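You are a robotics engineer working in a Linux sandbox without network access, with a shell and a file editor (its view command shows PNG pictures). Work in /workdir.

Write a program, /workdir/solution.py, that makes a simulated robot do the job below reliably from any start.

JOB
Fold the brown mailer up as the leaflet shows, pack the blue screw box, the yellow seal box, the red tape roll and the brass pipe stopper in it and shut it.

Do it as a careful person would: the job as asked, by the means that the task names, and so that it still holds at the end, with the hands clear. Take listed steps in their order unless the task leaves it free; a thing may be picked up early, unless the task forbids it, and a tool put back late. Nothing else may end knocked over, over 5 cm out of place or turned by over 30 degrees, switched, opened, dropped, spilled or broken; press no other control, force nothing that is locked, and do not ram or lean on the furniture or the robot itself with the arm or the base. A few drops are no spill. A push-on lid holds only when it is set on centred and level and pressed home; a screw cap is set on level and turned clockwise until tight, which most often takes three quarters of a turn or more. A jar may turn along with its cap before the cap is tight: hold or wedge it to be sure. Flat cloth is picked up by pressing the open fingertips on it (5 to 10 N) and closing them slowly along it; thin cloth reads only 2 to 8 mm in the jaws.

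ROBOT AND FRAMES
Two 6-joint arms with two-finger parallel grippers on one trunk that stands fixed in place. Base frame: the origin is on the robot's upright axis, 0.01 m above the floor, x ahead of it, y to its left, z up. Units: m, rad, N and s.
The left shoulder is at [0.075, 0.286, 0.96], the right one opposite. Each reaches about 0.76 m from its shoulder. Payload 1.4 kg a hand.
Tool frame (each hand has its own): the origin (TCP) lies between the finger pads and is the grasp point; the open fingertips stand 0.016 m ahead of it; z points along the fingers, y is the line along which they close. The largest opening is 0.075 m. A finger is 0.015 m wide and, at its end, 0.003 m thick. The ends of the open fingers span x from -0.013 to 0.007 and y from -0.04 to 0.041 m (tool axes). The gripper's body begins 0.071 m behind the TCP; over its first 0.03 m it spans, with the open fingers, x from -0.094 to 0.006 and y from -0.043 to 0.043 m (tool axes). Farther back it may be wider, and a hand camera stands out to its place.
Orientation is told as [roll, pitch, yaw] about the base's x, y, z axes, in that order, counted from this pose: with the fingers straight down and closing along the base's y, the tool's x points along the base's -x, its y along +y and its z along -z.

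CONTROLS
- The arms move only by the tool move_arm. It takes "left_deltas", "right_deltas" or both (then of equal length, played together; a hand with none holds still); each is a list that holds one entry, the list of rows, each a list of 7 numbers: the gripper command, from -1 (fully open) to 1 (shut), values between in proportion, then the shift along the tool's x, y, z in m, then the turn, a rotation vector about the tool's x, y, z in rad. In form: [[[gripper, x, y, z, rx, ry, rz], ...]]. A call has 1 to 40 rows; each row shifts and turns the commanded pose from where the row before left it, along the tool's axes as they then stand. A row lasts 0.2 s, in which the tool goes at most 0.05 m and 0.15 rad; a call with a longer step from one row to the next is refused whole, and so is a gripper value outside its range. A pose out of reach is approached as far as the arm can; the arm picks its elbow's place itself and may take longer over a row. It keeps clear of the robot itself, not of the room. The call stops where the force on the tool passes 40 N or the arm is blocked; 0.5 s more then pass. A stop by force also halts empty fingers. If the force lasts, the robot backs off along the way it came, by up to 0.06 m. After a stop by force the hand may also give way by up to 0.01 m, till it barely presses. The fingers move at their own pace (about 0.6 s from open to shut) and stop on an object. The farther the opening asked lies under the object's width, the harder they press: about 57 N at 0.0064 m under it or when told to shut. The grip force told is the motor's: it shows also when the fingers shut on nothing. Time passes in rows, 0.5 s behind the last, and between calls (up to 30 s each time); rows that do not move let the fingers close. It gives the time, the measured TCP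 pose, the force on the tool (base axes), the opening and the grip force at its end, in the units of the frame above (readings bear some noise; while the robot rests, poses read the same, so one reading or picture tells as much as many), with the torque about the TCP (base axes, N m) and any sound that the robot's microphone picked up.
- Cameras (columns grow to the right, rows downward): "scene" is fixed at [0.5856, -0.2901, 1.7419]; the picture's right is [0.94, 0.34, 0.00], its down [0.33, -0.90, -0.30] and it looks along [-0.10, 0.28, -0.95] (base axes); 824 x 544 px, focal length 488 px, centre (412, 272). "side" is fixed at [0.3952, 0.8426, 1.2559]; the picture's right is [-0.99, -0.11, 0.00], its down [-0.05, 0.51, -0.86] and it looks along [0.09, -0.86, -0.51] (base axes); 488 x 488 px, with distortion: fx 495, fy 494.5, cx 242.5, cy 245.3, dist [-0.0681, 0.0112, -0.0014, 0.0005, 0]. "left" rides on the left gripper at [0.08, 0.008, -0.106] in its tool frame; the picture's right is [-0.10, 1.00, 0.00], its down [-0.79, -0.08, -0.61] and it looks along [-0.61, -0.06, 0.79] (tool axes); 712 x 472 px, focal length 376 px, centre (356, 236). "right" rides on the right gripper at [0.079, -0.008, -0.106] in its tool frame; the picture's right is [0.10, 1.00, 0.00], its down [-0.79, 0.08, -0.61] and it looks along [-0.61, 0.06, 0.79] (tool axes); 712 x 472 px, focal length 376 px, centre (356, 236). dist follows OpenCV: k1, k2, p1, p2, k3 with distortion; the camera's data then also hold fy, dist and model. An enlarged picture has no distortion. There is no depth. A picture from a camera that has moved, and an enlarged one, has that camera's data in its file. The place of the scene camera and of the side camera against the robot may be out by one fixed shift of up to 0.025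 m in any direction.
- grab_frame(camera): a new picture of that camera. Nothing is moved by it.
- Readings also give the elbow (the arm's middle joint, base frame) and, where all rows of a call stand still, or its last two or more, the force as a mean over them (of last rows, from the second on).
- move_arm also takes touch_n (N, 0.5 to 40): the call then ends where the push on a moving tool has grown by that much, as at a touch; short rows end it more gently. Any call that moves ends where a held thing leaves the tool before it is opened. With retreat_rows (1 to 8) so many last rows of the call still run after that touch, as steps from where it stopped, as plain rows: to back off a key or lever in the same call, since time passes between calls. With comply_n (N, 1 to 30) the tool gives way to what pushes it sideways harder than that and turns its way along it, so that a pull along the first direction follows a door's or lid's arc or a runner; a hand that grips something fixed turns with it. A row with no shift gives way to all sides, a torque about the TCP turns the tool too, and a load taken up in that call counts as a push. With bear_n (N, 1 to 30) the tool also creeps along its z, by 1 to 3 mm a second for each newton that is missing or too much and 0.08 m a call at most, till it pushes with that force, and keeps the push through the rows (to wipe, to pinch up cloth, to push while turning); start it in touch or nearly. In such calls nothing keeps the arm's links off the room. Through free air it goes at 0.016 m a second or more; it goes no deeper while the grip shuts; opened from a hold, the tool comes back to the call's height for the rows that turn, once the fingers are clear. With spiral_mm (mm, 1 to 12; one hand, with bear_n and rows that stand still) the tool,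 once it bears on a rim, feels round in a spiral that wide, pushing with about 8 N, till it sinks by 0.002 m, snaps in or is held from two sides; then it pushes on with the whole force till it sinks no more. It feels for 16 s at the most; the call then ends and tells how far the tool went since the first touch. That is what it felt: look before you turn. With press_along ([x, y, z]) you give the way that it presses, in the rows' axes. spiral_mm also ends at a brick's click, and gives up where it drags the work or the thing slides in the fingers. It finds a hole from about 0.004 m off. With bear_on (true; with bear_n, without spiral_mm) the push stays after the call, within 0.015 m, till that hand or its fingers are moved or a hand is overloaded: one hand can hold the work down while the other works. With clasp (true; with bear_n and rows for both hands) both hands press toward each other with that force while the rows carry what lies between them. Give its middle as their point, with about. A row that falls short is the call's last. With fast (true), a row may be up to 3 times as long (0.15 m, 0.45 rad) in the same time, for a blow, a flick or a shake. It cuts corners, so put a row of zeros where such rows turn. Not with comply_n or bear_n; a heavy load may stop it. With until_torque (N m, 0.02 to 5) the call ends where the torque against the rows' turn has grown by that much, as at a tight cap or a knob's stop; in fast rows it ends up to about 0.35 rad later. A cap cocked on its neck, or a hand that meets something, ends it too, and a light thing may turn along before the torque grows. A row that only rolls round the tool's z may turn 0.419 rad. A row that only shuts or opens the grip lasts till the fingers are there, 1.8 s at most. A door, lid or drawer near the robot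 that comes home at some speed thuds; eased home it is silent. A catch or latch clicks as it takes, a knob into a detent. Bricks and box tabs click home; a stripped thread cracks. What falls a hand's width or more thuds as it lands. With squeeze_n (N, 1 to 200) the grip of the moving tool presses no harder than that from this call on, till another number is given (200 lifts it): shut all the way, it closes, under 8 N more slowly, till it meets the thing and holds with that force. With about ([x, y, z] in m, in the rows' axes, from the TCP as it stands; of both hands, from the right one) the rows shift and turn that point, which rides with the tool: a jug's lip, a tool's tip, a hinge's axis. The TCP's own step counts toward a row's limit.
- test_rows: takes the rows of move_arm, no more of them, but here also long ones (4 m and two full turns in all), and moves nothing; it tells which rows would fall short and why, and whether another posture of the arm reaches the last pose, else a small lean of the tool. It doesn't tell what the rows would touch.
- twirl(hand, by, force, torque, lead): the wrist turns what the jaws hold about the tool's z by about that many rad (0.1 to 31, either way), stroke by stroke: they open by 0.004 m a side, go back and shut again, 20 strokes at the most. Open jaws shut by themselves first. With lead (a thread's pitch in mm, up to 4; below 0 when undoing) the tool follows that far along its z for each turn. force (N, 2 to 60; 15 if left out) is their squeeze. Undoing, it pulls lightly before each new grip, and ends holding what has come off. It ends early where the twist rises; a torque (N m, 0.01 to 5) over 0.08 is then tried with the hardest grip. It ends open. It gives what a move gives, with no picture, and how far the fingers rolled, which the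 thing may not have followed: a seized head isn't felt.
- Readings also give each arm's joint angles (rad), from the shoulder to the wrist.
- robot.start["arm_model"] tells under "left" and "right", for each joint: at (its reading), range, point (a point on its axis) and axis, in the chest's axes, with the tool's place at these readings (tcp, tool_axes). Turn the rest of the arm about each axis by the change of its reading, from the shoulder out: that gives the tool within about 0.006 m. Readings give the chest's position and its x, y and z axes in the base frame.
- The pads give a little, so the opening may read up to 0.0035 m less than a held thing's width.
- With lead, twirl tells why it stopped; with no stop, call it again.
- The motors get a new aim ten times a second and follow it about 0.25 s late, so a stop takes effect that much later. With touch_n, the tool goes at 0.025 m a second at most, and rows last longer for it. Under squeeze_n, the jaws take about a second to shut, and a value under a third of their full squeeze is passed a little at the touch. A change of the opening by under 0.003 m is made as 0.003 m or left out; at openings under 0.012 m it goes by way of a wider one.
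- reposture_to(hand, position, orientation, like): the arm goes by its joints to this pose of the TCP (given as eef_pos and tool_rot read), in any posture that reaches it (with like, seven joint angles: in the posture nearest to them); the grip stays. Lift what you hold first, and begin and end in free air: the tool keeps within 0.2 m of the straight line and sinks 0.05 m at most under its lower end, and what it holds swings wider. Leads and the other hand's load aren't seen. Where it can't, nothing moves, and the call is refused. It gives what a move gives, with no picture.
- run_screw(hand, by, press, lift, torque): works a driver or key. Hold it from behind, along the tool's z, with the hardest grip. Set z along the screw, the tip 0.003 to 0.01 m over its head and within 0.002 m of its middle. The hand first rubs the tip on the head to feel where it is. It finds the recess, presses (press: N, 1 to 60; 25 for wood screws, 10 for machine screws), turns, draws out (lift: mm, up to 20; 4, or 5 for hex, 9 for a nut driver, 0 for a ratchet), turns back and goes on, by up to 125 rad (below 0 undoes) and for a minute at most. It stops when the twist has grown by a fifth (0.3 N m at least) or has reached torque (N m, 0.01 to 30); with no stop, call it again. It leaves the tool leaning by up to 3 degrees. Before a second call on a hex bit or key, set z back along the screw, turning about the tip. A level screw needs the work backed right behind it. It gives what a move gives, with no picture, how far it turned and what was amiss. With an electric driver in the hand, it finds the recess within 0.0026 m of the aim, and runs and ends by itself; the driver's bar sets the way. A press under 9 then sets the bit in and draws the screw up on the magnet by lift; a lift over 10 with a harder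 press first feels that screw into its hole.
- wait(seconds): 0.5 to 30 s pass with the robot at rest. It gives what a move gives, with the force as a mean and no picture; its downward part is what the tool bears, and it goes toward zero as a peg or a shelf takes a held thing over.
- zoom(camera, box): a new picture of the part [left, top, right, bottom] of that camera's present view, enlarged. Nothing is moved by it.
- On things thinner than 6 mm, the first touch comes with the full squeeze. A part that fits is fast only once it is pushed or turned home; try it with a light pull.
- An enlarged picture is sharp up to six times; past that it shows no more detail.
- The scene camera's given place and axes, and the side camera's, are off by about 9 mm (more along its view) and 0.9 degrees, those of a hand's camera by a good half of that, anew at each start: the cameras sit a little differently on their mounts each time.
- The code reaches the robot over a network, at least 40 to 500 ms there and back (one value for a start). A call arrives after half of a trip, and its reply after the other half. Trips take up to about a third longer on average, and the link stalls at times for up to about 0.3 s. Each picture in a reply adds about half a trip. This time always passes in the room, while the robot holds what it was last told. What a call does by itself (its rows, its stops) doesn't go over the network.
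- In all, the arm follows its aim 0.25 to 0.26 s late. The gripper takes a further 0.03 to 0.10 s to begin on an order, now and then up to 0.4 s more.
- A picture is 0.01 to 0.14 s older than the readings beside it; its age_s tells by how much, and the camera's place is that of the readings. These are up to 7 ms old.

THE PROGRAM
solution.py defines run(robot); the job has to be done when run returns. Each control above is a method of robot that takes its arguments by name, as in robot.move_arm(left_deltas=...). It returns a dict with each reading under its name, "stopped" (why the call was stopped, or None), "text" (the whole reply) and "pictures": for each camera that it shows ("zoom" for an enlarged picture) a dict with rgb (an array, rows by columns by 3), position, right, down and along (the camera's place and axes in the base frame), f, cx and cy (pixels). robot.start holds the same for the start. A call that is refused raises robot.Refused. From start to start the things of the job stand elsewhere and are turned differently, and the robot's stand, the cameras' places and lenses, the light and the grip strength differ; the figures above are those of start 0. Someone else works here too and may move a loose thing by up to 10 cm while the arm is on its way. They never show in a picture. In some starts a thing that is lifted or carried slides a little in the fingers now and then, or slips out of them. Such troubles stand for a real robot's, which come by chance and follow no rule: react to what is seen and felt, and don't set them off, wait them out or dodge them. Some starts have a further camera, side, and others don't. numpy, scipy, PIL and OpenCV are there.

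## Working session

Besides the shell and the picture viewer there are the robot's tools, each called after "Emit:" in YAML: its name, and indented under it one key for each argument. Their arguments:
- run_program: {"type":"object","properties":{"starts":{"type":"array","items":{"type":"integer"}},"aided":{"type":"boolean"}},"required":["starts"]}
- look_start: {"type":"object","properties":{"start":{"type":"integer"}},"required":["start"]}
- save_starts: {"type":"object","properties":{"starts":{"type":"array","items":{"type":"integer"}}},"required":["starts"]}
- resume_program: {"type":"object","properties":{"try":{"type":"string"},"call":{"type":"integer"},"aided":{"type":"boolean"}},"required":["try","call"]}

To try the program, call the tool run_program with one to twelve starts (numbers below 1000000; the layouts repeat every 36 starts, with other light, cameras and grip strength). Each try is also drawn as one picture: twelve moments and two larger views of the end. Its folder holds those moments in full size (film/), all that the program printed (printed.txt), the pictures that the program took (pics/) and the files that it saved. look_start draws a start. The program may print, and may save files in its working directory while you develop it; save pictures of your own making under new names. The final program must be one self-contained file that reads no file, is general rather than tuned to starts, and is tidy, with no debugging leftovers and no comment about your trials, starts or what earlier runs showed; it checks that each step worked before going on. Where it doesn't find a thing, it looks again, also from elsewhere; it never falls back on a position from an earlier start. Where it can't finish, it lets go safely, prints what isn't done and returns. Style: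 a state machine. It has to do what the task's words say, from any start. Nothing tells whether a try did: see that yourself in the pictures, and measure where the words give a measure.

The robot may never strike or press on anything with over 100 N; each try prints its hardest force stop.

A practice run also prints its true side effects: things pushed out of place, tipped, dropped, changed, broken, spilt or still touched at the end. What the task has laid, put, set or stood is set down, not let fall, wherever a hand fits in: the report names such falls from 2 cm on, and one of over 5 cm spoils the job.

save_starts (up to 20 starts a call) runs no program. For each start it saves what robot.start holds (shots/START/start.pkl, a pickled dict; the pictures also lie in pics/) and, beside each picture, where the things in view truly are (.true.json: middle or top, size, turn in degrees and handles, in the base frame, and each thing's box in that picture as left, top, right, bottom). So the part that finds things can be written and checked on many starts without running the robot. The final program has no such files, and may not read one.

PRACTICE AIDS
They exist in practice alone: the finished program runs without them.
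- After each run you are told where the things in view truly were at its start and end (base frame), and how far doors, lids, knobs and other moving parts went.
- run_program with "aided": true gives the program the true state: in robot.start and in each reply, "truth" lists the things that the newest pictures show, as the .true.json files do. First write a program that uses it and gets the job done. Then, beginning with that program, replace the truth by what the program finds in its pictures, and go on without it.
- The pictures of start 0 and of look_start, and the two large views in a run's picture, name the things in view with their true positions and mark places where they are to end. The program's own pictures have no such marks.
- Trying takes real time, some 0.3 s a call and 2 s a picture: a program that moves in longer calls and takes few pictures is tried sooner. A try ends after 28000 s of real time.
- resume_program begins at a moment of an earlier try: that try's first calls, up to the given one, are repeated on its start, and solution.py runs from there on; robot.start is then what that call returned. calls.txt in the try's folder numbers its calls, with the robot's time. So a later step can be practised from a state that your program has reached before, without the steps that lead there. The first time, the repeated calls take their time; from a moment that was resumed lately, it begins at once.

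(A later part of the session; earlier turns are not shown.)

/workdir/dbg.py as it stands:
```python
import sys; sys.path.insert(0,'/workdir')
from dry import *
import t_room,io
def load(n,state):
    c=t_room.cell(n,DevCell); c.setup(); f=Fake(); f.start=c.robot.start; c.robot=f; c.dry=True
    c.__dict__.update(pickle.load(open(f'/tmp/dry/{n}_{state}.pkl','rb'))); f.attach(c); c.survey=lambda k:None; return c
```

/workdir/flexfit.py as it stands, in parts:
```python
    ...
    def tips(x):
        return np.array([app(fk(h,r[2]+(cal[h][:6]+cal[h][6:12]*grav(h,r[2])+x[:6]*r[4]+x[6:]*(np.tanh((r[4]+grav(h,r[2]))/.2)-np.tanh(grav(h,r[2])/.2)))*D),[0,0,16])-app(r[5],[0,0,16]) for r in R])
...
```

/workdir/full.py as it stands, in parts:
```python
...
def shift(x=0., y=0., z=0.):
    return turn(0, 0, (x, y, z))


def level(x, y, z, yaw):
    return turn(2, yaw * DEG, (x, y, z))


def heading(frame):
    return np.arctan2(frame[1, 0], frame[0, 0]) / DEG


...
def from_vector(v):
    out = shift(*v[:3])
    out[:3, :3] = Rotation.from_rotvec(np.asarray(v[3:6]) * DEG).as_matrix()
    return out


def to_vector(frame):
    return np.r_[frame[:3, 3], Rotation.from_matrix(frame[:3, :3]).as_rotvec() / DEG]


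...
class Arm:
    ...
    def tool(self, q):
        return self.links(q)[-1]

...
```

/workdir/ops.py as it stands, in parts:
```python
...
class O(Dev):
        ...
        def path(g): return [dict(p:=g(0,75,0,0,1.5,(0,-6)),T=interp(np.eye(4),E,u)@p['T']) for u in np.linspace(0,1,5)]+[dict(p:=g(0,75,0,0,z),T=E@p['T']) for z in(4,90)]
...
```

```bash
cd /workdir && cat src/50_cell.py
```

```text
# ---------------------------------------------------------------- moving and looking

PARKED = np.array([-65, -38, 130, 78, 90, 80]) * DEG       # folded up over the trunk
LEAFLET = 290       # height of the leaflet, which leans back on its stand


def other(side):
    return SIDES[side == 'left']


class Cell:
    """The robot at the table, and what it knows about the mailer."""

    def __init__(self, robot):
        self.robot = robot
        self.arms = {side: Arm(side, robot.start) for side in SIDES}
        self.place = level(380, 0, 750, 0)      # the middle of the arms' reach: where the search begins
        self.height = self.place[2, 3]
        self.angles = {}
        self.things, self.packed = {}, {}       # the loose things by name: on the table, and in the mailer's frame
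        self.handled = None                     # the one that a hand is meant to touch
        self.leaflet = self.table = None        # fences round the leaflet and round what is known to be table
        self.lean = np.zeros(3)                 # of the leaflet
        self.scene_error = np.eye(4)
        self.tints = dict.fromkeys(robot.start['pictures'], 0)
        self.shots = []
        self.heard = ''

    def call(self, name, **arguments):
        reply = getattr(self.robot, name)(**arguments)
        for side, arm in self.arms.items():
            if side + '_eef_pos' in reply:
                arm.note(reply)
        return reply

    def send(self, orders, pace, spin, squeeze):
        """Plays lists of (pose, opening), one for each hand, with at most pace and spin to a row."""
        marks = {side: [(self.arms[side].order, None)] for side in orders}
        for k in range(max(map(len, orders.values()))):
            goals = {side: path[min(k, len(path) - 1)] for side, path in orders.items()}
            ways = [to_vector(inv(marks[side][-1][0]) @ goals[side][0]) for side in orders]
            count = int(max(max(norm(way[:3]) / pace, norm(way[3:]) / spin) for way in ways) - 1e-6) + 1
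            for side, (pose, opening) in goals.items():
                marks[side] += [(between(marks[side][-1][0], pose, (i + 1) / count), opening) for i in range(count)]
        rows = {side + '_deltas': [[[float(np.clip(1 - 2 * opening / OPEN, -1, 1)),
                                     *(to_vector(inv(last) @ pose) * np.repeat([.001, DEG], 3)).tolist()]
                                    for (last, _), (pose, opening) in zip(path, path[1:41])]]
                for side, path in marks.items()}
        reply = self.call('move_arm', **rows, squeeze_n=squeeze)
        self.heard += str(reply.get('heard', ''))
        trouble = reply['stopped'] or 'out of reach' in reply['text'] and 'a pose was out of reach'
        eased = (not any(arm.load for arm in self.arms.values())        # card that gives way feels like a loss
                 and re.search(r'row (\d+).*left the tool', trouble or ''))
        done = int(eased[1]) if eased else 40
        rest = {side: path[done + 1:] or path[-1:] for side, path in marks.items()}
        for side, arm in self.arms.items():
            if side in marks:
                arm.order, arm.opening = marks[side][:done + 1][-1]
                arm.squeeze = squeeze
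            if reply['stopped'] or trouble and side in marks:
                rest.setdefault(side, [(arm.order, arm.opening)])
                arm.order = arm.read
        if trouble and not eased:
            raise Setback(trouble)
        if eased or max(map(len, marks.values())) > done + 1:
            self.send(rest, pace, spin, squeeze)

    def move(self, paths, pace=12, spin=6, squeeze=200):
        """Takes each hand named in paths through its steps."""
        orders = {}
        for side, steps in paths.items():
            arm = self.arms[side]
            true, q = arm.aim(steps)
            if arm.leeway(q).min() < -.12 or self.room(side, (true, q), steps[0].width, None) < -10:
                raise Setback(f'the {side} arm cannot make this move')
            poses = arm.tool(np.clip(q, arm.low + .005, arm.high - .005))
            orders[side] = [(pose, step.width) for pose, step in zip(poses, steps)]
        self.send(orders, pace, spin, squeeze)

    def sweep(self, side, steps=None):
        """Centres and radii of balls that cover an arm along these steps, or as it stands: truly, and as it reads."""
        arm = self.arms[side]
        q = np.array(arm.aim(steps)) if steps else arm.joints(np.array([[arm.pose()] * 2, [arm.read, arm.order]]))
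        centres, radii = arm.balls(q, max(step.width for step in steps) if steps else arm.width)
        return centres.reshape(2, -1, 3), np.tile(radii, q.shape[1])

    def room(self, side, q, width, beside):
        """The least distance of the arm, at its true and its read angles, from the trunk, itself and the balls beside it."""
        centres, radii = self.arms[side].balls(np.array(q), width)
        nearest = np.min([box_distance(centres, *box) for box in TRUNK], 0)
        if beside:
            apart = [(cdist(own.reshape(-1, 3), others) - beside[1]).min(1) for own, others in zip(centres, beside[0])]
            nearest = np.minimum(nearest, np.reshape(apart, nearest.shape) - 4)
        upper_arm = norm(centres[0, ..., -5:, :] - centres[0][..., [CAMERA], :]).min() - radii[-1] - radii[CAMERA]
        return min((nearest - radii).min(), upper_arm)

    def clutter(self, points):
        """How far the points are from the loose things and from the leaflet."""
        far = [thing.distance(points) for name, thing in self.things.items() if name != self.handled]
        if self.leaflet is not None:
            high = points[..., 2:] - self.height
            far.append(np.maximum(outside(self.leaflet, points - high * self.lean) - 12, high[..., 0] - LEAFLET))
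        return np.min(far, 0, initial=1000)

    def clearance(self, side, q, step, first=0):
        """The least distance of the arm's balls from other things and, from the first on, from table and mailer."""
        centres, radii = self.arms[side].balls(q, step.width)
        frames = (self.place if step.place is None else step.place) @ panel_frames({**self.angles, **step.angles})
        nearest = np.minimum(card_distance(frames, centres), centres[..., 2] - self.place[2, 3])
        return min((nearest - radii)[..., first:].min(), (self.clutter(centres) - radii).min())

    def ease(self, side, steps, beside=None, first=BLADES):
        """How comfortably a hand can make these steps, its first balls touching the work; below 0 it cannot."""
        arm, width = self.arms[side], max(step.width for step in steps)
        leeway = arm.leeway(arm.joints(np.array([step.pose for step in steps])) - arm.offset).min()
        if leeway < -.05:
            return leeway - 1
        true, ordered = arm.aim(steps)
        ease = min(leeway, arm.leeway(ordered).min(), self.room(side, (true, ordered), width, beside) / 150)
        return ease if ease < 0 else min(ease, *(self.clearance(side, *part, first) / 20 for part in zip(true, steps)))

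    def find_way(self, side, step, margin):
        """The shortest way, as joint angles, on which a hand gets to a step with this margin all round, or None."""
        arm, beside = self.arms[side], self.sweep(other(side))
        ends = np.array([arm.joints(arm.order), arm.aim([step])[1][0]])
        hand = Step(step.pose, max(arm.width, step.width))

        def free(q):
            true = q + arm.offset
            return np.array([self.room(side, (true, q), hand.width, beside), self.clearance(side, true, hand),
                             arm.leeway(q).min() * 500, 500 - abs(arm.tool(q)[..., 1, 3]).max()])

        def raised(q, height, lean):
            pose = arm.tool(q)
            inward = unit((arm.shoulder - pose[:3, 3]) * [1, 1, 0]) * lean
            return np.clip(arm.joints(shift(*(inward + Z) * height) @ pose), arm.low + .05, arm.high - .05)

        def leg(a, b):
            return np.linspace(marks[a], marks[b], int(abs(marks[b] - marks[a]).max() / .07) + 2)[1:]
        need, chance = np.minimum(margin, np.minimum(*map(free, ends)) - [2, 2, 2, 30]), np.random.default_rng(margin)
        marks = [raised(*how) for how in product([*ends, ends.mean(0)], (50, 110, 180), (.2, 1))]
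        marks += [q + chance.normal(0, spread, 6) for q, spread in product(marks, (.15, .3, .45, .6))]
        marks = np.array([*ends, *(q for q in marks if all(free(q) >= need))])
        apart = cdist(marks, marks, w=(4, 4, 3, 1, 1, .3))
        queue, reached = [(apart[0, k] + apart[k, 1], apart[0, k], [0, k]) for k in range(1, len(marks))], {0}
        heapify(queue)
        while queue:
            _, far, route = heappop(queue)
            if route[-1] not in reached and all(free(leg(*route[-2:])) >= need):
                if route[-1] == 1:
                    return np.concatenate(list(map(leg, route, route[1:])))
                reached.add(route[-1])
                for k, more in enumerate(apart[route[-1]]):
                    heappush(queue, (far + more + apart[k, 1], far + more, route + [k]))
        return None

    def travel(self, side, step, squeeze=200):
        """Takes a hand through free air to a step."""
        arm = self.arms[side]
        for margin in (15, 5):
            if (path := self.find_way(side, step, margin)) is not None:
                self.send({side: [(pose, step.width) for pose in arm.tool(path)]}, 48, 8.4, squeeze)
                if norm(to_vector(inv(arm.order) @ arm.read) / np.repeat([8, 3], 3)) > 1 + arm.load:
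                    arm.order = arm.read
                return
        raise Setback(f'the {side} arm finds no free way')

    def park(self, *sides):
        for arm in map(self.arms.get, sides):
            if abs(arm.joints(arm.read) - PARKED).max() > .15:
                self.travel(arm.side, Step(arm.tool(PARKED + arm.offset), OPEN))

    def dwell(self, seconds=7):
        """Holds still while a bent crease takes its set."""
        if trouble := self.call('wait', seconds=seconds)['stopped']:
            for arm in self.arms.values():
                arm.order = arm.read
            raise Setback(trouble)

    def view(self, camera, box=None):
        """A new picture, with the parts that the robot hides marked."""
        reply = (self.call('grab_frame', camera=camera) if box is None else
                 self.call('zoom', camera=camera, box=[int(edge) for edge in box]))
        picture = reply['pictures'][camera if box is None else 'zoom']
        if camera in SIDES:
            arm = self.arms[camera]
            view = View(picture, arm.pose(False) @ arm.mount, self.tints[camera])
            view.hide_hand(arm.pose(False), arm.width)
        else:
            error = self.scene_error if camera == 'scene' else np.eye(4)
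            view = View(picture, error @ camera_pose(picture), self.tints[camera])
        self.tints[camera] = view.tints
        view.hide_box(TRUNK[0])
        for side, arm in self.arms.items():
            if side != camera:
                view.hide_balls(*arm.balls(arm.joints(arm.pose(False)), arm.width))
        return view

    def overhead(self, point, radius):
        """An enlarged picture from the scene camera of what lies within radius of a point."""
        picture = self.robot.start['pictures']['scene']
        size = np.array(picture['rgb'].shape[1::-1])
        x, y, depth = apply(inv(self.scene_error @ camera_pose(picture)), point)
        half = size / size[1] * min(radius * picture['f'] / depth, size[1] / 2 - 1)
        middle = np.clip([picture['cx'], picture['cy']] + picture['f'] * np.array([x, y]) / depth, half, size - half)
        return self.view('scene', [*middle - half, *middle + half])

    def match(self, view, free=None, doubt=(10, 10, 1, .15, .15, 4)):
        """The best fit of the mailer to a view; free names panels and the angles that they may have."""
        flat, fits = level(*self.place[:2, 3], self.height, heading(self.place)), []
        for reach, turns in ((0, [0]), (45, range(-12, 13, 2)), (150, range(-40, 41, 2))):
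            place, angles = find_mailer(view, flat, self.angles, reach, turns) if reach else flat, dict(self.angles)
            if free:
                place = fit_mailer(view, place, angles, doubt, (), (14, 8, 4)).place
                for name, choices in free.items():
                    angles[name] = find_angle(view, place, angles, name, choices)
            fits.append(fit_mailer(view, place, angles, doubt, list(free or ()), (14, 8, 4, 3, 3)[bool(free):]))
            if fits[-1].share > .75:
                break
        return max(fits, key=lambda fit: fit.share * fit.matched.sum() ** .5)

    def hover(self, side, point, lowest):
        """Takes a hand to where its camera looks down on a point; tells whether there is such a place."""
        shoulder = self.arms[side].shoulder
        away = (point - shoulder) * [1, 1, 0]
        for height, farthest in product((lowest, lowest + 50), (470, 420, 370)):
            x, y, _ = shoulder + unit(away) * np.clip(norm(away) - .8 * height + 35, 250, farthest)
            step = Step(level(x, y, self.height + height, heading(axes(X, away, Z))) @ turn(1, np.pi), OPEN)
            if self.ease(side, [step], first=0) > .05:
                self.travel(side, step)
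                return True
        return False

    def views(self, point, radius):
        """Pictures of what lies about a point: by the scene camera, then by each hand from above."""
        self.park(*SIDES)
        yield self.overhead(point, radius)
        for side in SIDES:
            if self.hover(side, point, 200):
                view = self.view(side)
                self.park(side)
                yield view

    def recognise(self, view, free=None):
        """Brings the mailer's place, and the free angles, up to date; tells whether the view shows the mailer."""
        fit = self.match(view, free)
        if fit.share < .5 or fit.matched.sum() < 40:
            return False
        self.place = fit.place
        self.angles.update({name: fit.angles[name] for name in free or () if fit.matched[family(name)].sum() > 5})
        return True

    def locate(self, free=None):
        """Finds the mailer again, with both hands out of the way."""
        if not any(self.recognise(view, free) for view in self.views(apply(self.place, (0, 50, 30)), 260)):
            raise Setback('the mailer is not to be seen')

    def inside(self, point):
        return box_distance(apply(inv(self.place), point)[:2], (-88, -56), (88, 56)) < 0

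    def floor(self, name):
        """What tells how high the surface is on which this thing lies at a point: nan where a packed one lies."""
        def height(point):
            if any(packed.moved(self.place).beside(point) < 0 for packed in self.packed.values()):
                return np.nan
            on_tray = name != TRAY and TRAY in self.things and self.things[TRAY].beside(point) < 0
            return self.height - CARD / 2 + (4 if on_tray else CARD * self.inside(point))
        return height

    def search(self, name):
        """Finds a loose thing: where it was, where any camera shows its colour, or from elsewhere."""
        def views():
            if name in self.things:
                yield self.overhead(last, radius)
            for camera in sorted(set(self.robot.start['pictures']) - set(SIDES)):
                for _, foot in find_patches(self.view(camera), kind, floor):
                    yield from islice(self.views(foot, radius), 1 if camera == 'scene' else 3)
            yield from self.views(last, 2 * radius)
        kind, floor, radius = KINDS[name], self.floor(name), 100 + KINDS[name].size[1] / 3
        last = self.things[name].frame[:3, 3] if name in self.things else self.place[:3, 3]
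        self.park(*SIDES)
        for view in views():
            if found := find_thing(view, kind, floor):
                self.things[name] = found
                return True
        return False

    def gauge(self, side, step):
        """Takes one picture of the flat blank for the calibration of the arms."""
        arm = self.arms[side]
        self.travel(side, step)
        view = self.view(side)
        flat = level(*self.place[:3, 3], heading(self.place))
        fits = [fit_mailer(view, find_mailer(view, shift(z=rise) @ flat, {}, 75, range(-12, 13, 2)), {},
                           (20, 20, 20, 4, 4, 4), (), (30, 20, 14, 8, 4, 3, 3))
                for rise in ((0,) if any(shot[0] == side for shot in self.shots) else (-25, 0, 25))]
        fit = max(fits, key=lambda fit: fit.share)
        if fit.share > .7 and fit.matched.sum() > 80:
            self.shots.append((side, arm.joints(arm.read), inv(fit.place) @ view.pose,
                               find_camera_place(view, arm.drawn_mount)))
            self.calibrate()

    def calibrate(self):
        """Fits the joints' offsets, the cameras' mounts and the blank's place to the pictures taken."""
        for side, arm in self.arms.items():
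            places = [shot[3] for shot in self.shots if shot[0] == side and shot[3] is not None]
            if places:
                arm.drawn_mount[:3, 3] = np.median(places, 0)
        rough, tips = level(*self.place[:3, 3], heading(self.place)), shift(6, 0, 15.5)

        def misses(v):
            self.place, out = rough @ level(*v[30:]), [v[:30] / np.tile(np.repeat([3, .3, .4], [6, 6, 3]), 2)]
            for arm, part in zip(self.arms.values(), v[:30].reshape(2, 15)):
                arm.offset, arm.flex = part[:6] * DEG, FLEX * (1 + part[6:12])
                arm.mount = tips @ from_vector([0, 0, 0, *part[12:]]) @ inv(tips) @ arm.drawn_mount
                shots = [shot for shot in self.shots if shot[0] == arm.side]
                if shots:
                    q = np.array([shot[1] for shot in shots])
                    seen = self.place @ np.array([shot[2] for shot in shots]) @ inv(arm.mount)
                    out += [to_vector(d) / np.repeat([1, .3], 3) for d in inv(arm.tool(q + arm.sag(q))) @ seen]
            return np.concatenate(out)
        misses(least_squares(misses, np.zeros(34), loss='soft_l1', f_scale=2, max_nfev=12).x)
```

```bash
cd /workdir && cat src/10_geometry.py; cat rp.py; python3 - <<'E'
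import numpy as np
np.set_printoptions(precision=1,suppress=True,linewidth=200)
v=np.load('/tmp/cf.npy')[:,:36].reshape(-1,2,18)
for h in (0,1):
    A=np.c_[v[:,h,:6],np.ones(len(v))]
    for k in range(3):
        w,*_=np.linalg.lstsq(A,v[:,h,15+k],rcond=None); print(h,k,w,np.std(A@w-v[:,h,15+k]).round(2), np.std(v[:,h,15+k]).round(1))
    print(v[:,h].mean(0),v[:,h].std(0))
E
```

```text
"""Folds a flat mailer blank into a box, packs four things into it and shuts it.

Lengths are in mm, forces in N; angles are in degrees except for joint angles.
"""
import re
from contextlib import suppress
from dataclasses import dataclass, field, replace
from functools import cache
from heapq import heapify, heappop, heappush
from itertools import combinations, islice, product

import cv2
import numpy as np
from scipy import ndimage
from scipy.optimize import least_squares
from scipy.spatial import ConvexHull
from scipy.spatial.distance import cdist
from scipy.spatial.transform import Rotation

# ---------------------------------------------------------------- geometry

DEG = np.pi / 180
X, Y, Z = np.eye(3)


def sin(angle):
    return np.sin(angle * DEG)


def cos(angle):
    return np.cos(angle * DEG)


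def dot(a, b):
    return (a * b).sum(-1)


def cross(a, b):
    a, b = np.asarray(a), np.asarray(b)
    return a[..., [1, 2, 0]] * b[..., [2, 0, 1]] - a[..., [2, 0, 1]] * b[..., [1, 2, 0]]


def norm(v):
    return np.sqrt(np.square(v).sum(-1))


def unit(v):
    v = np.asarray(v, float)
    return v / np.maximum(norm(v), 1e-9)[..., None]


def turn(axis, radians, origin=(0, 0, 0)):
    """Frames at origin, turned about the coordinate axis of that number."""
    radians = np.asarray(radians, float)
    out = np.zeros(radians.shape + (4, 4))
    i, j = (axis + 1) % 3, (axis + 2) % 3
    out[..., axis, axis] = out[..., 3, 3] = 1
    out[..., i, i] = out[..., j, j] = np.cos(radians)
    out[..., j, i] = np.sin(radians)
    out[..., i, j] = -np.sin(radians)
    out[..., :3, 3] = origin
    return out


def shift(x=0., y=0., z=0.):
    return turn(0, 0, (x, y, z))


def level(x, y, z, yaw):
    return turn(2, yaw * DEG, (x, y, z))


def heading(frame):
    return np.arctan2(frame[1, 0], frame[0, 0]) / DEG


def axes(origin, x, z):
    """The frame with this z axis whose x axis lies nearest to the one given."""
    y = unit(cross(z, x))
    out = shift(*origin)
    out[:3, :3] = np.c_[cross(y, unit(z)), y, unit(z)]
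    return out


def from_vector(v):
    out = shift(*v[:3])
    out[:3, :3] = Rotation.from_rotvec(np.asarray(v[3:6]) * DEG).as_matrix()
    return out


def to_vector(frame):
    return np.r_[frame[:3, 3], Rotation.from_matrix(frame[:3, :3]).as_rotvec() / DEG]


inv = np.linalg.inv


def apply(frame, points):
    return np.asarray(points, float) @ frame[:3, :3].T + frame[:3, 3]


def between(a, b, part):
    return a @ from_vector(to_vector(inv(a) @ b) * part)


def box_distance(points, low, high):
    d = np.maximum(np.asarray(low) - points, points - np.asarray(high))
    return norm(np.maximum(d, 0)) + np.minimum(d.max(-1), 0)


def fence(points):
    """The half planes that bound the convex hull of these points in x and y."""
    return ConvexHull(points[:, :2], qhull_options='QJ').equations


def outside(planes, points):
    return (points[..., :2] @ planes[:, :2].T + planes[:, 2]).max(-1)


class Setback(Exception):
    """A step did not work."""
"""c,v=rp(run,call): the cell just before a picture call of a run, and that view; c.tr = truth"""
import sys; sys.path.insert(0,'/workdir')
from devx import *
import glob
from model import sheet
def pics(run):
    d=rundir(run); calls=[int(l.split()[0]) for l in open(d+'/calls.txt') if l.split()[-1] in('zoom','grab_frame')]
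    fs=sorted(glob.glob(d+'/pics/*.png'),key=lambda f:int(os.path.basename(f).split('_')[0]))
    return dict(zip(calls[::-1],fs[::-1]))
def cell(run,call):
    d=rundir(run); R=type('R',(),dict(Refused=KeyError))(); R.start=pickle.load(open(d+'/start.pkl','rb'))
    c=DevCell(R); c.__dict__.update(pickle.loads(pickle.load(open(d+'/st.pkl','rb'))[call])); c.log=sys.stdout; c.n=call; c.truth={}; c.npic=0; c.dry=True
    c.save=c.shot=lambda *a:None
    return c
def rp(run,call):
    c=cell(run,call-1); f=pics(run)[call]; kind=f.split('_')[-1][:-4]
    p=json.load(open(f[:-4]+'.json')); p['rgb']=cv2.imread(f)[...,::-1].copy()
    c.robot.zoom=c.robot.grab_frame=lambda **k:dict(pictures={kind:p},text='')
    return c,(c.view('scene',[0]*4) if kind=='zoom' else c.view(kind))
0 0 [ 3.6  2.2  5.6  4.  -0.9 -0.1  4.5] 0.7 8.1
0 1 [ 4.9  1.1 -0.4  0.  -2.4  0.6  1.2] 0.76 3.1
0 2 [ 0.5  4.1  2.8 -0.7  0.1 -0.1  2.1] 0.52 1.6
[-0.  -1.1  0.7  0.1  0.5  0.   0.   0.   0.  -0.  -0.1  0.  -0.1  0.   0.1  5.9 -1.7 -0.5] [0.4 0.4 0.5 2.2 1.1 2.1 0.  0.  0.  0.  0.  0.  0.2 0.2 0.1 8.1 3.1 1.6]
1 0 [ 6.6  2.8  5.1  4.1 -2.  -0.2  4.9] 0.83 8.8
1 1 [-4.2 -2.3  0.1  0.3  2.3 -0.6 -1.8] 0.56 3.1
1 2 [ 2.   5.8  2.8 -0.5 -0.2  0.1  2. ] 0.63 2.3
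[ 0.1 -0.8  0.3 -0.4  0.5 -0.9 -0.   0.   0.  -0.  -0.   0.   0.   0.  -0.   2.4  1.4 -1.6] [0.5 0.5 0.7 2.3 1.  1.6 0.  0.  0.  0.  0.  0.  0.2 0.3 0.1 8.8 3.1 2.3]
```

```bash
cd /workdir && cat > /tmp/cg.py <<'E'
import sys; sys.path.insert(0,'/workdir')
from rp import *
data=pickle.load(open('calall.pkl','rb')); tips=shift(6,0,15.5); out=[]
V=np.load('/tmp/cf.npy')
for (k,D),v0 in zip(data.items(),V):
    def misses(v):
        place=level(*D['true']+v[37:40],heading(D['place'])+v[36]); res=[]
        for arm,part in zip(D['arms'].values(),v[:36].reshape(2,18)):
            arm.offset,arm.flex=part[:6]*DEG,FLEX*(1+part[6:12]); arm.mount=tips@from_vector([0,0,0,*part[12:15]])@inv(tips)@arm.drawn_mount
            shots=[s for s in D['shots'] if s[0]==arm.side and s[1][2]>78*DEG]; q=np.array([s[1] for s in shots])
            if len(shots):
                seen=place@np.array([s[2] for s in shots])@inv(arm.mount)
                res+=[to_vector(d)/np.repeat([1,.3],3) for d in inv(shift(*part[15:])@arm.tool(q+arm.sag(q)))@seen]
        return np.concatenate(res)
    v0=np.r_[v0,0,0,0]; r=misses(v0); J=np.array([(misses(v0+1e-3*e)-r)/1e-3 for e in np.eye(40)]).T
    w=(1+(r/2)**2)**-.25
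    out.append((k,J*w[:,None],(J@v0-r)*w)); print(k,len(r)//6,r.reshape(-1,6).std(0).round(2))
pickle.dump(out,open('/tmp/cg.pkl','wb'))
E
OMP_NUM_THREADS=1 python3 /tmp/cg.py | tail -12
cat > /tmp/ch.py <<'E'
import pickle,numpy as np
np.set_printoptions(precision=2,suppress=True,linewidth=200)
D=pickle.load(open('/tmp/cg.pkl','rb'))
seen={}
for k,J,y in D: seen[k.split('start')[1]]=(k,J,y)
D=list(seen.values()); print(len(D))
mir=np.ones(18); mir[16]=-1; mir[12]=-1; mir[14]=-1
mu=np.zeros(18); S=np.diag(np.repeat([3,.3,.4,30],[6,6,3,3])**2.); s2=1
mask=np.eye(18); idx=[0,1,2,3,4,5,15,16,17]; mask[np.ix_(idx,idx)]=1
for it in range(400):
    ms=[];Cs=[];rs=0;n=0;pl=[]
    for k,J,y in D:
        J=J*np.r_[np.ones(18),mir,np.ones(4)]
        P=np.zeros((40,40)); Si=np.linalg.inv(S); P[:18,:18]=P[18:36,18:36]=Si; P[36,36]=1e-3; P[37:,37:]=np.eye(3)/.4**2
        m0=np.r_[mu,mu,0,0,0,0]; C=np.linalg.inv(P+J.T@J/s2); m=C@(P@m0+J.T@y/s2)
        ms+=[m[:18],m[18:36]]; Cs+=[C[:18,:18],C[18:36,18:36]]; rs+=((J@m-y)**2).sum()+np.trace(J@C@J.T); n+=len(y)
    ms=np.array(ms); mu=ms.mean(0); S=(np.cov(ms.T,bias=True)+np.mean(Cs,0))*mask; s2=rs/n
print('s',s2**.5); print('mu',mu); print('sd',np.diag(S)**.5)
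M=S[15:,:6]@np.linalg.inv(S[:6,:6]); print(M); print('c0',mu[15:]-M@mu[:6]); print('res',np.diag(S[15:,15:]-M@S[:6,15:])**.5)
sd=np.diag(S)**.5; print((S/np.outer(sd,sd))[:6,:6])
E
OMP_NUM_THREADS=1 python3 /tmp/ch.py
```

```text
104_start23 14 [0.7 0.6 1.  0.5 0.7 0.6]
104_start24 10 [0.3 0.8 0.5 0.5 0.4 0.6]
104_start82 13 [0.7 0.7 0.4 0.7 0.4 0.6]
107_start25 13 [0.6 0.8 0.7 0.6 0.3 0.7]
107_start26 15 [0.7 0.8 0.6 0.9 0.6 0.6]
107_start27 13 [0.5 0.8 0.6 0.7 0.5 0.7]
107_start29 13 [0.6 0.8 0.5 0.4 0.4 0.6]
107_start31 13 [0.5 0.5 0.3 0.6 0.6 0.6]
107_start32 15 [0.5 0.9 0.9 0.7 1.  0.8]
107_start34 13 [0.6 0.7 0.7 0.8 0.5 0.7]
107_start35 23 [0.6 0.9 0.9 0.6 0.6 0.6]
107_start57 13 [0.4 0.6 0.4 0.4 0.5 0.6]
34
s 0.6519420248548378
mu [-0.   -0.99  0.2  -0.05  0.5  -0.19  0.    0.59  0.67 -0.01 -1.59  1.43 -0.02  0.03  0.4   3.87 -1.09 -0.79]
sd [0.31 0.12 0.29 2.33 1.03 1.97 0.3  0.04 0.21 0.03 0.06 0.29 0.25 0.31 0.06 9.58 2.   1.71]
[[-0.88 -3.16  3.78  4.21  0.18 -0.02]
 [ 6.86  2.05  1.25  0.01 -2.99  0.64]
 [ 1.3  -7.49 -1.04 -0.54 -0.34 -0.12]]
c0 [ 0.11  2.32 -7.84]
res [0.2  0.1  0.31]
[[ 1.   -0.25  0.1   0.08  0.95  0.11]
 [-0.25  1.   -0.79  0.44 -0.15 -0.29]
 [ 0.1  -0.79  1.   -0.16  0.08  0.02]
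 [ 0.08  0.44 -0.16  1.    0.1  -0.25]
 [ 0.95 -0.15  0.08  0.1   1.   -0.05]
 [ 0.11 -0.29  0.02 -0.25 -0.05  1.  ]]
```

```bash
cd /workdir && cat > /tmp/ci.py <<'E'
import sys; sys.path.insert(0,'/workdir')
from rp import *
np.set_printoptions(precision=2,suppress=True,linewidth=200)
D=pickle.load(open('/tmp/cg.pkl','rb')); data=pickle.load(open('calall.pkl','rb')); arms=data['107_start35']['arms']
seen={}
for k,J,y in D: seen[k.split('start')[1]]=(k,J,y)
D=list(seen.values())
def run(q0,use,c0=False,means=range(15),pl=.4,its=150):
    T=np.zeros((40,40)); 
    for h,arm in enumerate(arms.values()):
        M=np.array([(arm.tool(q0)-arm.tool(q0+e*DEG*.01))[:3,3]*100*u for e,u in zip(np.eye(6),use)]).T
        mir=np.ones(18)
        if h: mir[[16,12,14]]=-1
        B=np.diag(mir); B[15:,:6]=M; T[18*h:18*h+18,18*h:18*h+18]=B
    T[36:,36:]=np.eye(4)
    mu=np.zeros(18); sd=np.repeat([3,.3,.4,1.],[6,6,3,3]); s2=1
    mm=np.zeros(18); mm[list(means)]=1; mm[15:]=c0
    for it in range(its):
        ms=[];Cs=[];rs=0;n=0;ll=0
        for k,J,y in D:
            J=J@T; P=np.diag(np.r_[sd**-2,sd**-2,1e-3,[pl**-2]*3])
            m0=np.r_[mu,mu,0,0,0,0]; H=P+J.T@J/s2; C=np.linalg.inv(H); m=C@(P@m0+J.T@y/s2)
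            ms+=[m[:18],m[18:36]]; Cs+=[np.diag(C)[:18],np.diag(C)[18:36]]; e=((J@m-y)**2).sum(); rs+=e+np.trace(J@C@J.T); n+=len(y)
            ll+=e/s2+(m-m0)@P@(m-m0)+np.linalg.slogdet(H)[1]-np.linalg.slogdet(P)[1]+len(y)*np.log(s2)
        ms=np.array(ms); mu=ms.mean(0)*mm; sd=(((ms-mu)**2).mean(0)+np.mean(Cs,0))**.5; s2=rs/n
    print(f'-2ll {ll:.0f} s {s2**.5:.3f}\n  mu',mu,'\n  sd',sd)
q0=np.array([0,.25,1.6,1.29,np.pi/2,0])
run(q0,[1]*6); run(q0,[0,0,0,1,1,1]); run(q0,[0,0,0,1,1,1],True); run(q0,[0,0,0,1,1,1],True,[]);run(q0,[0,0,0,1,1,1],True,range(6,12)); run(q0,[0,0,0,1,1,1],False,[]); run(q0,[0,0,0,1,0,1],True)
E
OMP_NUM_THREADS=1 python3 /tmp/ci.py
```

```text
-2ll 3004 s 0.665
  mu [-0.02 -1.13  0.82  0.12  0.49 -0.24  0.    0.35 -2.11  0.1  -1.45  0.56 -0.03  0.03  0.36  0.    0.    0.  ] 
  sd [0.29 0.04 0.24 2.32 1.01 1.97 0.3  0.13 0.23 0.04 0.1  0.3  0.26 0.31 0.1  0.4  0.75 1.2 ]
-2ll 3098 s 0.670
  mu [-0.12 -0.68  0.   -0.05  0.49 -0.24  0.    0.27  0.96 -0.05 -1.72  0.54 -0.01  0.    0.45  0.    0.   -0.  ] 
  sd [0.03 0.06 0.07 2.35 1.01 2.   0.3  0.08 0.2  0.04 0.11 0.3  0.25 0.31 0.11 3.67 0.96 0.81]
-2ll 2955 s 0.664
  mu [-0.02 -0.85  0.16 -0.07  0.5  -0.19  0.    0.38  0.78 -0.03 -1.64  0.51 -0.02  0.03  0.4   4.1   0.51 -0.64] 
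  sd [0.03 0.04 0.08 2.34 1.   1.99 0.3  0.07 0.2  0.04 0.1  0.3  0.25 0.31 0.13 1.53 0.92 0.87]
-2ll 3313 s 0.678
  mu [-0.   -0.    0.   -0.    0.   -0.    0.   -0.    0.    0.   -0.    0.   -0.   -0.    0.    3.2   1.31  0.03] 
  sd [0.04 0.48 0.21 2.36 1.11 2.02 0.3  0.11 0.19 0.04 1.75 0.3  0.25 0.31 0.41 1.48 0.73 0.19]
-2ll 3101 s 0.679
  mu [ 0.   -0.   -0.   -0.    0.   -0.    0.   -0.77  0.74 -0.09 -1.82  0.47 -0.   -0.    0.    4.17  1.24  0.95] 
  sd [0.03 0.13 0.07 2.36 1.11 2.02 0.3  0.08 0.17 0.04 0.11 0.3  0.25 0.31 0.4  1.58 0.88 0.61]
-2ll 3466 s 0.678
  mu [-0. -0.  0.  0.  0. -0.  0. -0.  0.  0. -0.  0. -0. -0.  0.  0.  0. -0.] 
  sd [0.13 0.47 0.05 2.37 1.13 2.03 0.3  0.11 0.15 0.04 1.75 0.3  0.25 0.31 0.4  3.33 1.63 0.17]
-2ll 2978 s 0.660
  mu [-0.03 -0.78 -0.03  0.05  0.5  -0.2   0.    0.34  0.78 -0.02 -1.78  0.49 -0.02  0.02  0.42  3.05 -0.72 -0.91] 
  sd [0.32 0.05 0.04 2.34 1.01 1.96 0.3  0.08 0.18 0.04 0.11 0.3  0.25 0.31 0.1  0.16 1.39 0.84]
```

```bash
cd /workdir
cat ed.py; grep -n "\.offset\|\.sag(\|\.flex" src/*.py devx.py plan36.py dbg.py model.py 2>/dev/null
```

```text
import re
def sub(f,a,b,n=1):
    f=find(f); s=open(f).read(); assert s.count(a)>=1,(f,a); assert n==0 or s.count(a)==1,('many',f,a); open(f,'w').write(s.replace(a,b))
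def find(f):
    import glob; return glob.glob(f'/workdir/src/{f}*')[0] if f[0].isdigit() else '/workdir/'+f
def span_of(s,name):
    m=re.search(r'^( *)(@\w+\n *)?(def|class) '+name+r'\b.*\n',s,re.M); assert m,name
    e=re.search(r'^ {0,%d}\S'%len(m[1]),s[m.end():],re.M); end=m.end()+e.start() if e else len(s)
    return m.start(),len(s[:end].rstrip('\n'))+1
def put(f,name,text):
    f=find(f); s=open(f).read(); a,b=span_of(s,name); open(f,'w').write(s[:a]+text.strip('\n')+'\n'+s[b:] if text else s[:a]+s[b:].lstrip('\n'))
def get(f,name):
    s=open(find(f)).read(); a,b=span_of(s,name); return s[a:b]
if __name__=='__main__':
    import sys,glob
    for n in sys.argv[1:]:
        for f in sorted(glob.glob('/workdir/src/*.py')):
            try: t=get(f[9:],n)
            except AssertionError: continue
            print('#',f[13:15]); print(t)
src/20_arm.py:69:        self.offset, self.flex, self.tip = np.zeros(6), FLEX, TIP
src/20_arm.py:129:        return self.offset + self.flex * load + PLAY * np.tanh(load / .2)
src/20_arm.py:135:        return self.tool(q + self.sag(q, load * loaded))
src/20_arm.py:144:        return q, q - self.sag(q, load) - load / SERVO
src/50_cell.py:115:        leeway = arm.leeway(arm.joints(np.array([step.pose for step in steps])) - arm.offset).min()
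src/50_cell.py:129:            true = q + arm.offset
src/50_cell.py:171:                self.travel(arm.side, Step(arm.tool(PARKED + arm.offset), OPEN))
src/50_cell.py:314:                arm.offset, arm.flex = part[:6] * DEG, FLEX * (1 + part[6:12])
src/50_cell.py:320:                    out += [to_vector(d) / np.repeat([1, .3], 3) for d in inv(arm.tool(q + arm.sag(q))) @ seen]
src/60_hands.py:243:        self.p('survey', [taken(side) for side in SIDES], fm(moved), fm(to_vector(place)[[0,1,2,5]],0), *[fm(np.std([to_vector(inv(a.tool(s[1]+a.sag(s[1])))@place@s[2]@inv(a.mount)) for s in self.shots if s[0]==a.side]+[np.zeros(6)],0)[:3],1)+' |' for a in self.arms.values()])
devx.py:96:    a=c.arms[side]; q,o=a.aim(steps); b=np.r_[q-a.offset,o]; wd=max(s.width for s in steps); out=[]
plan36.py:12:    for a in c.arms.values(): a.offset=r.normal(0,1.8,6).clip(-4,4)*DEG
```

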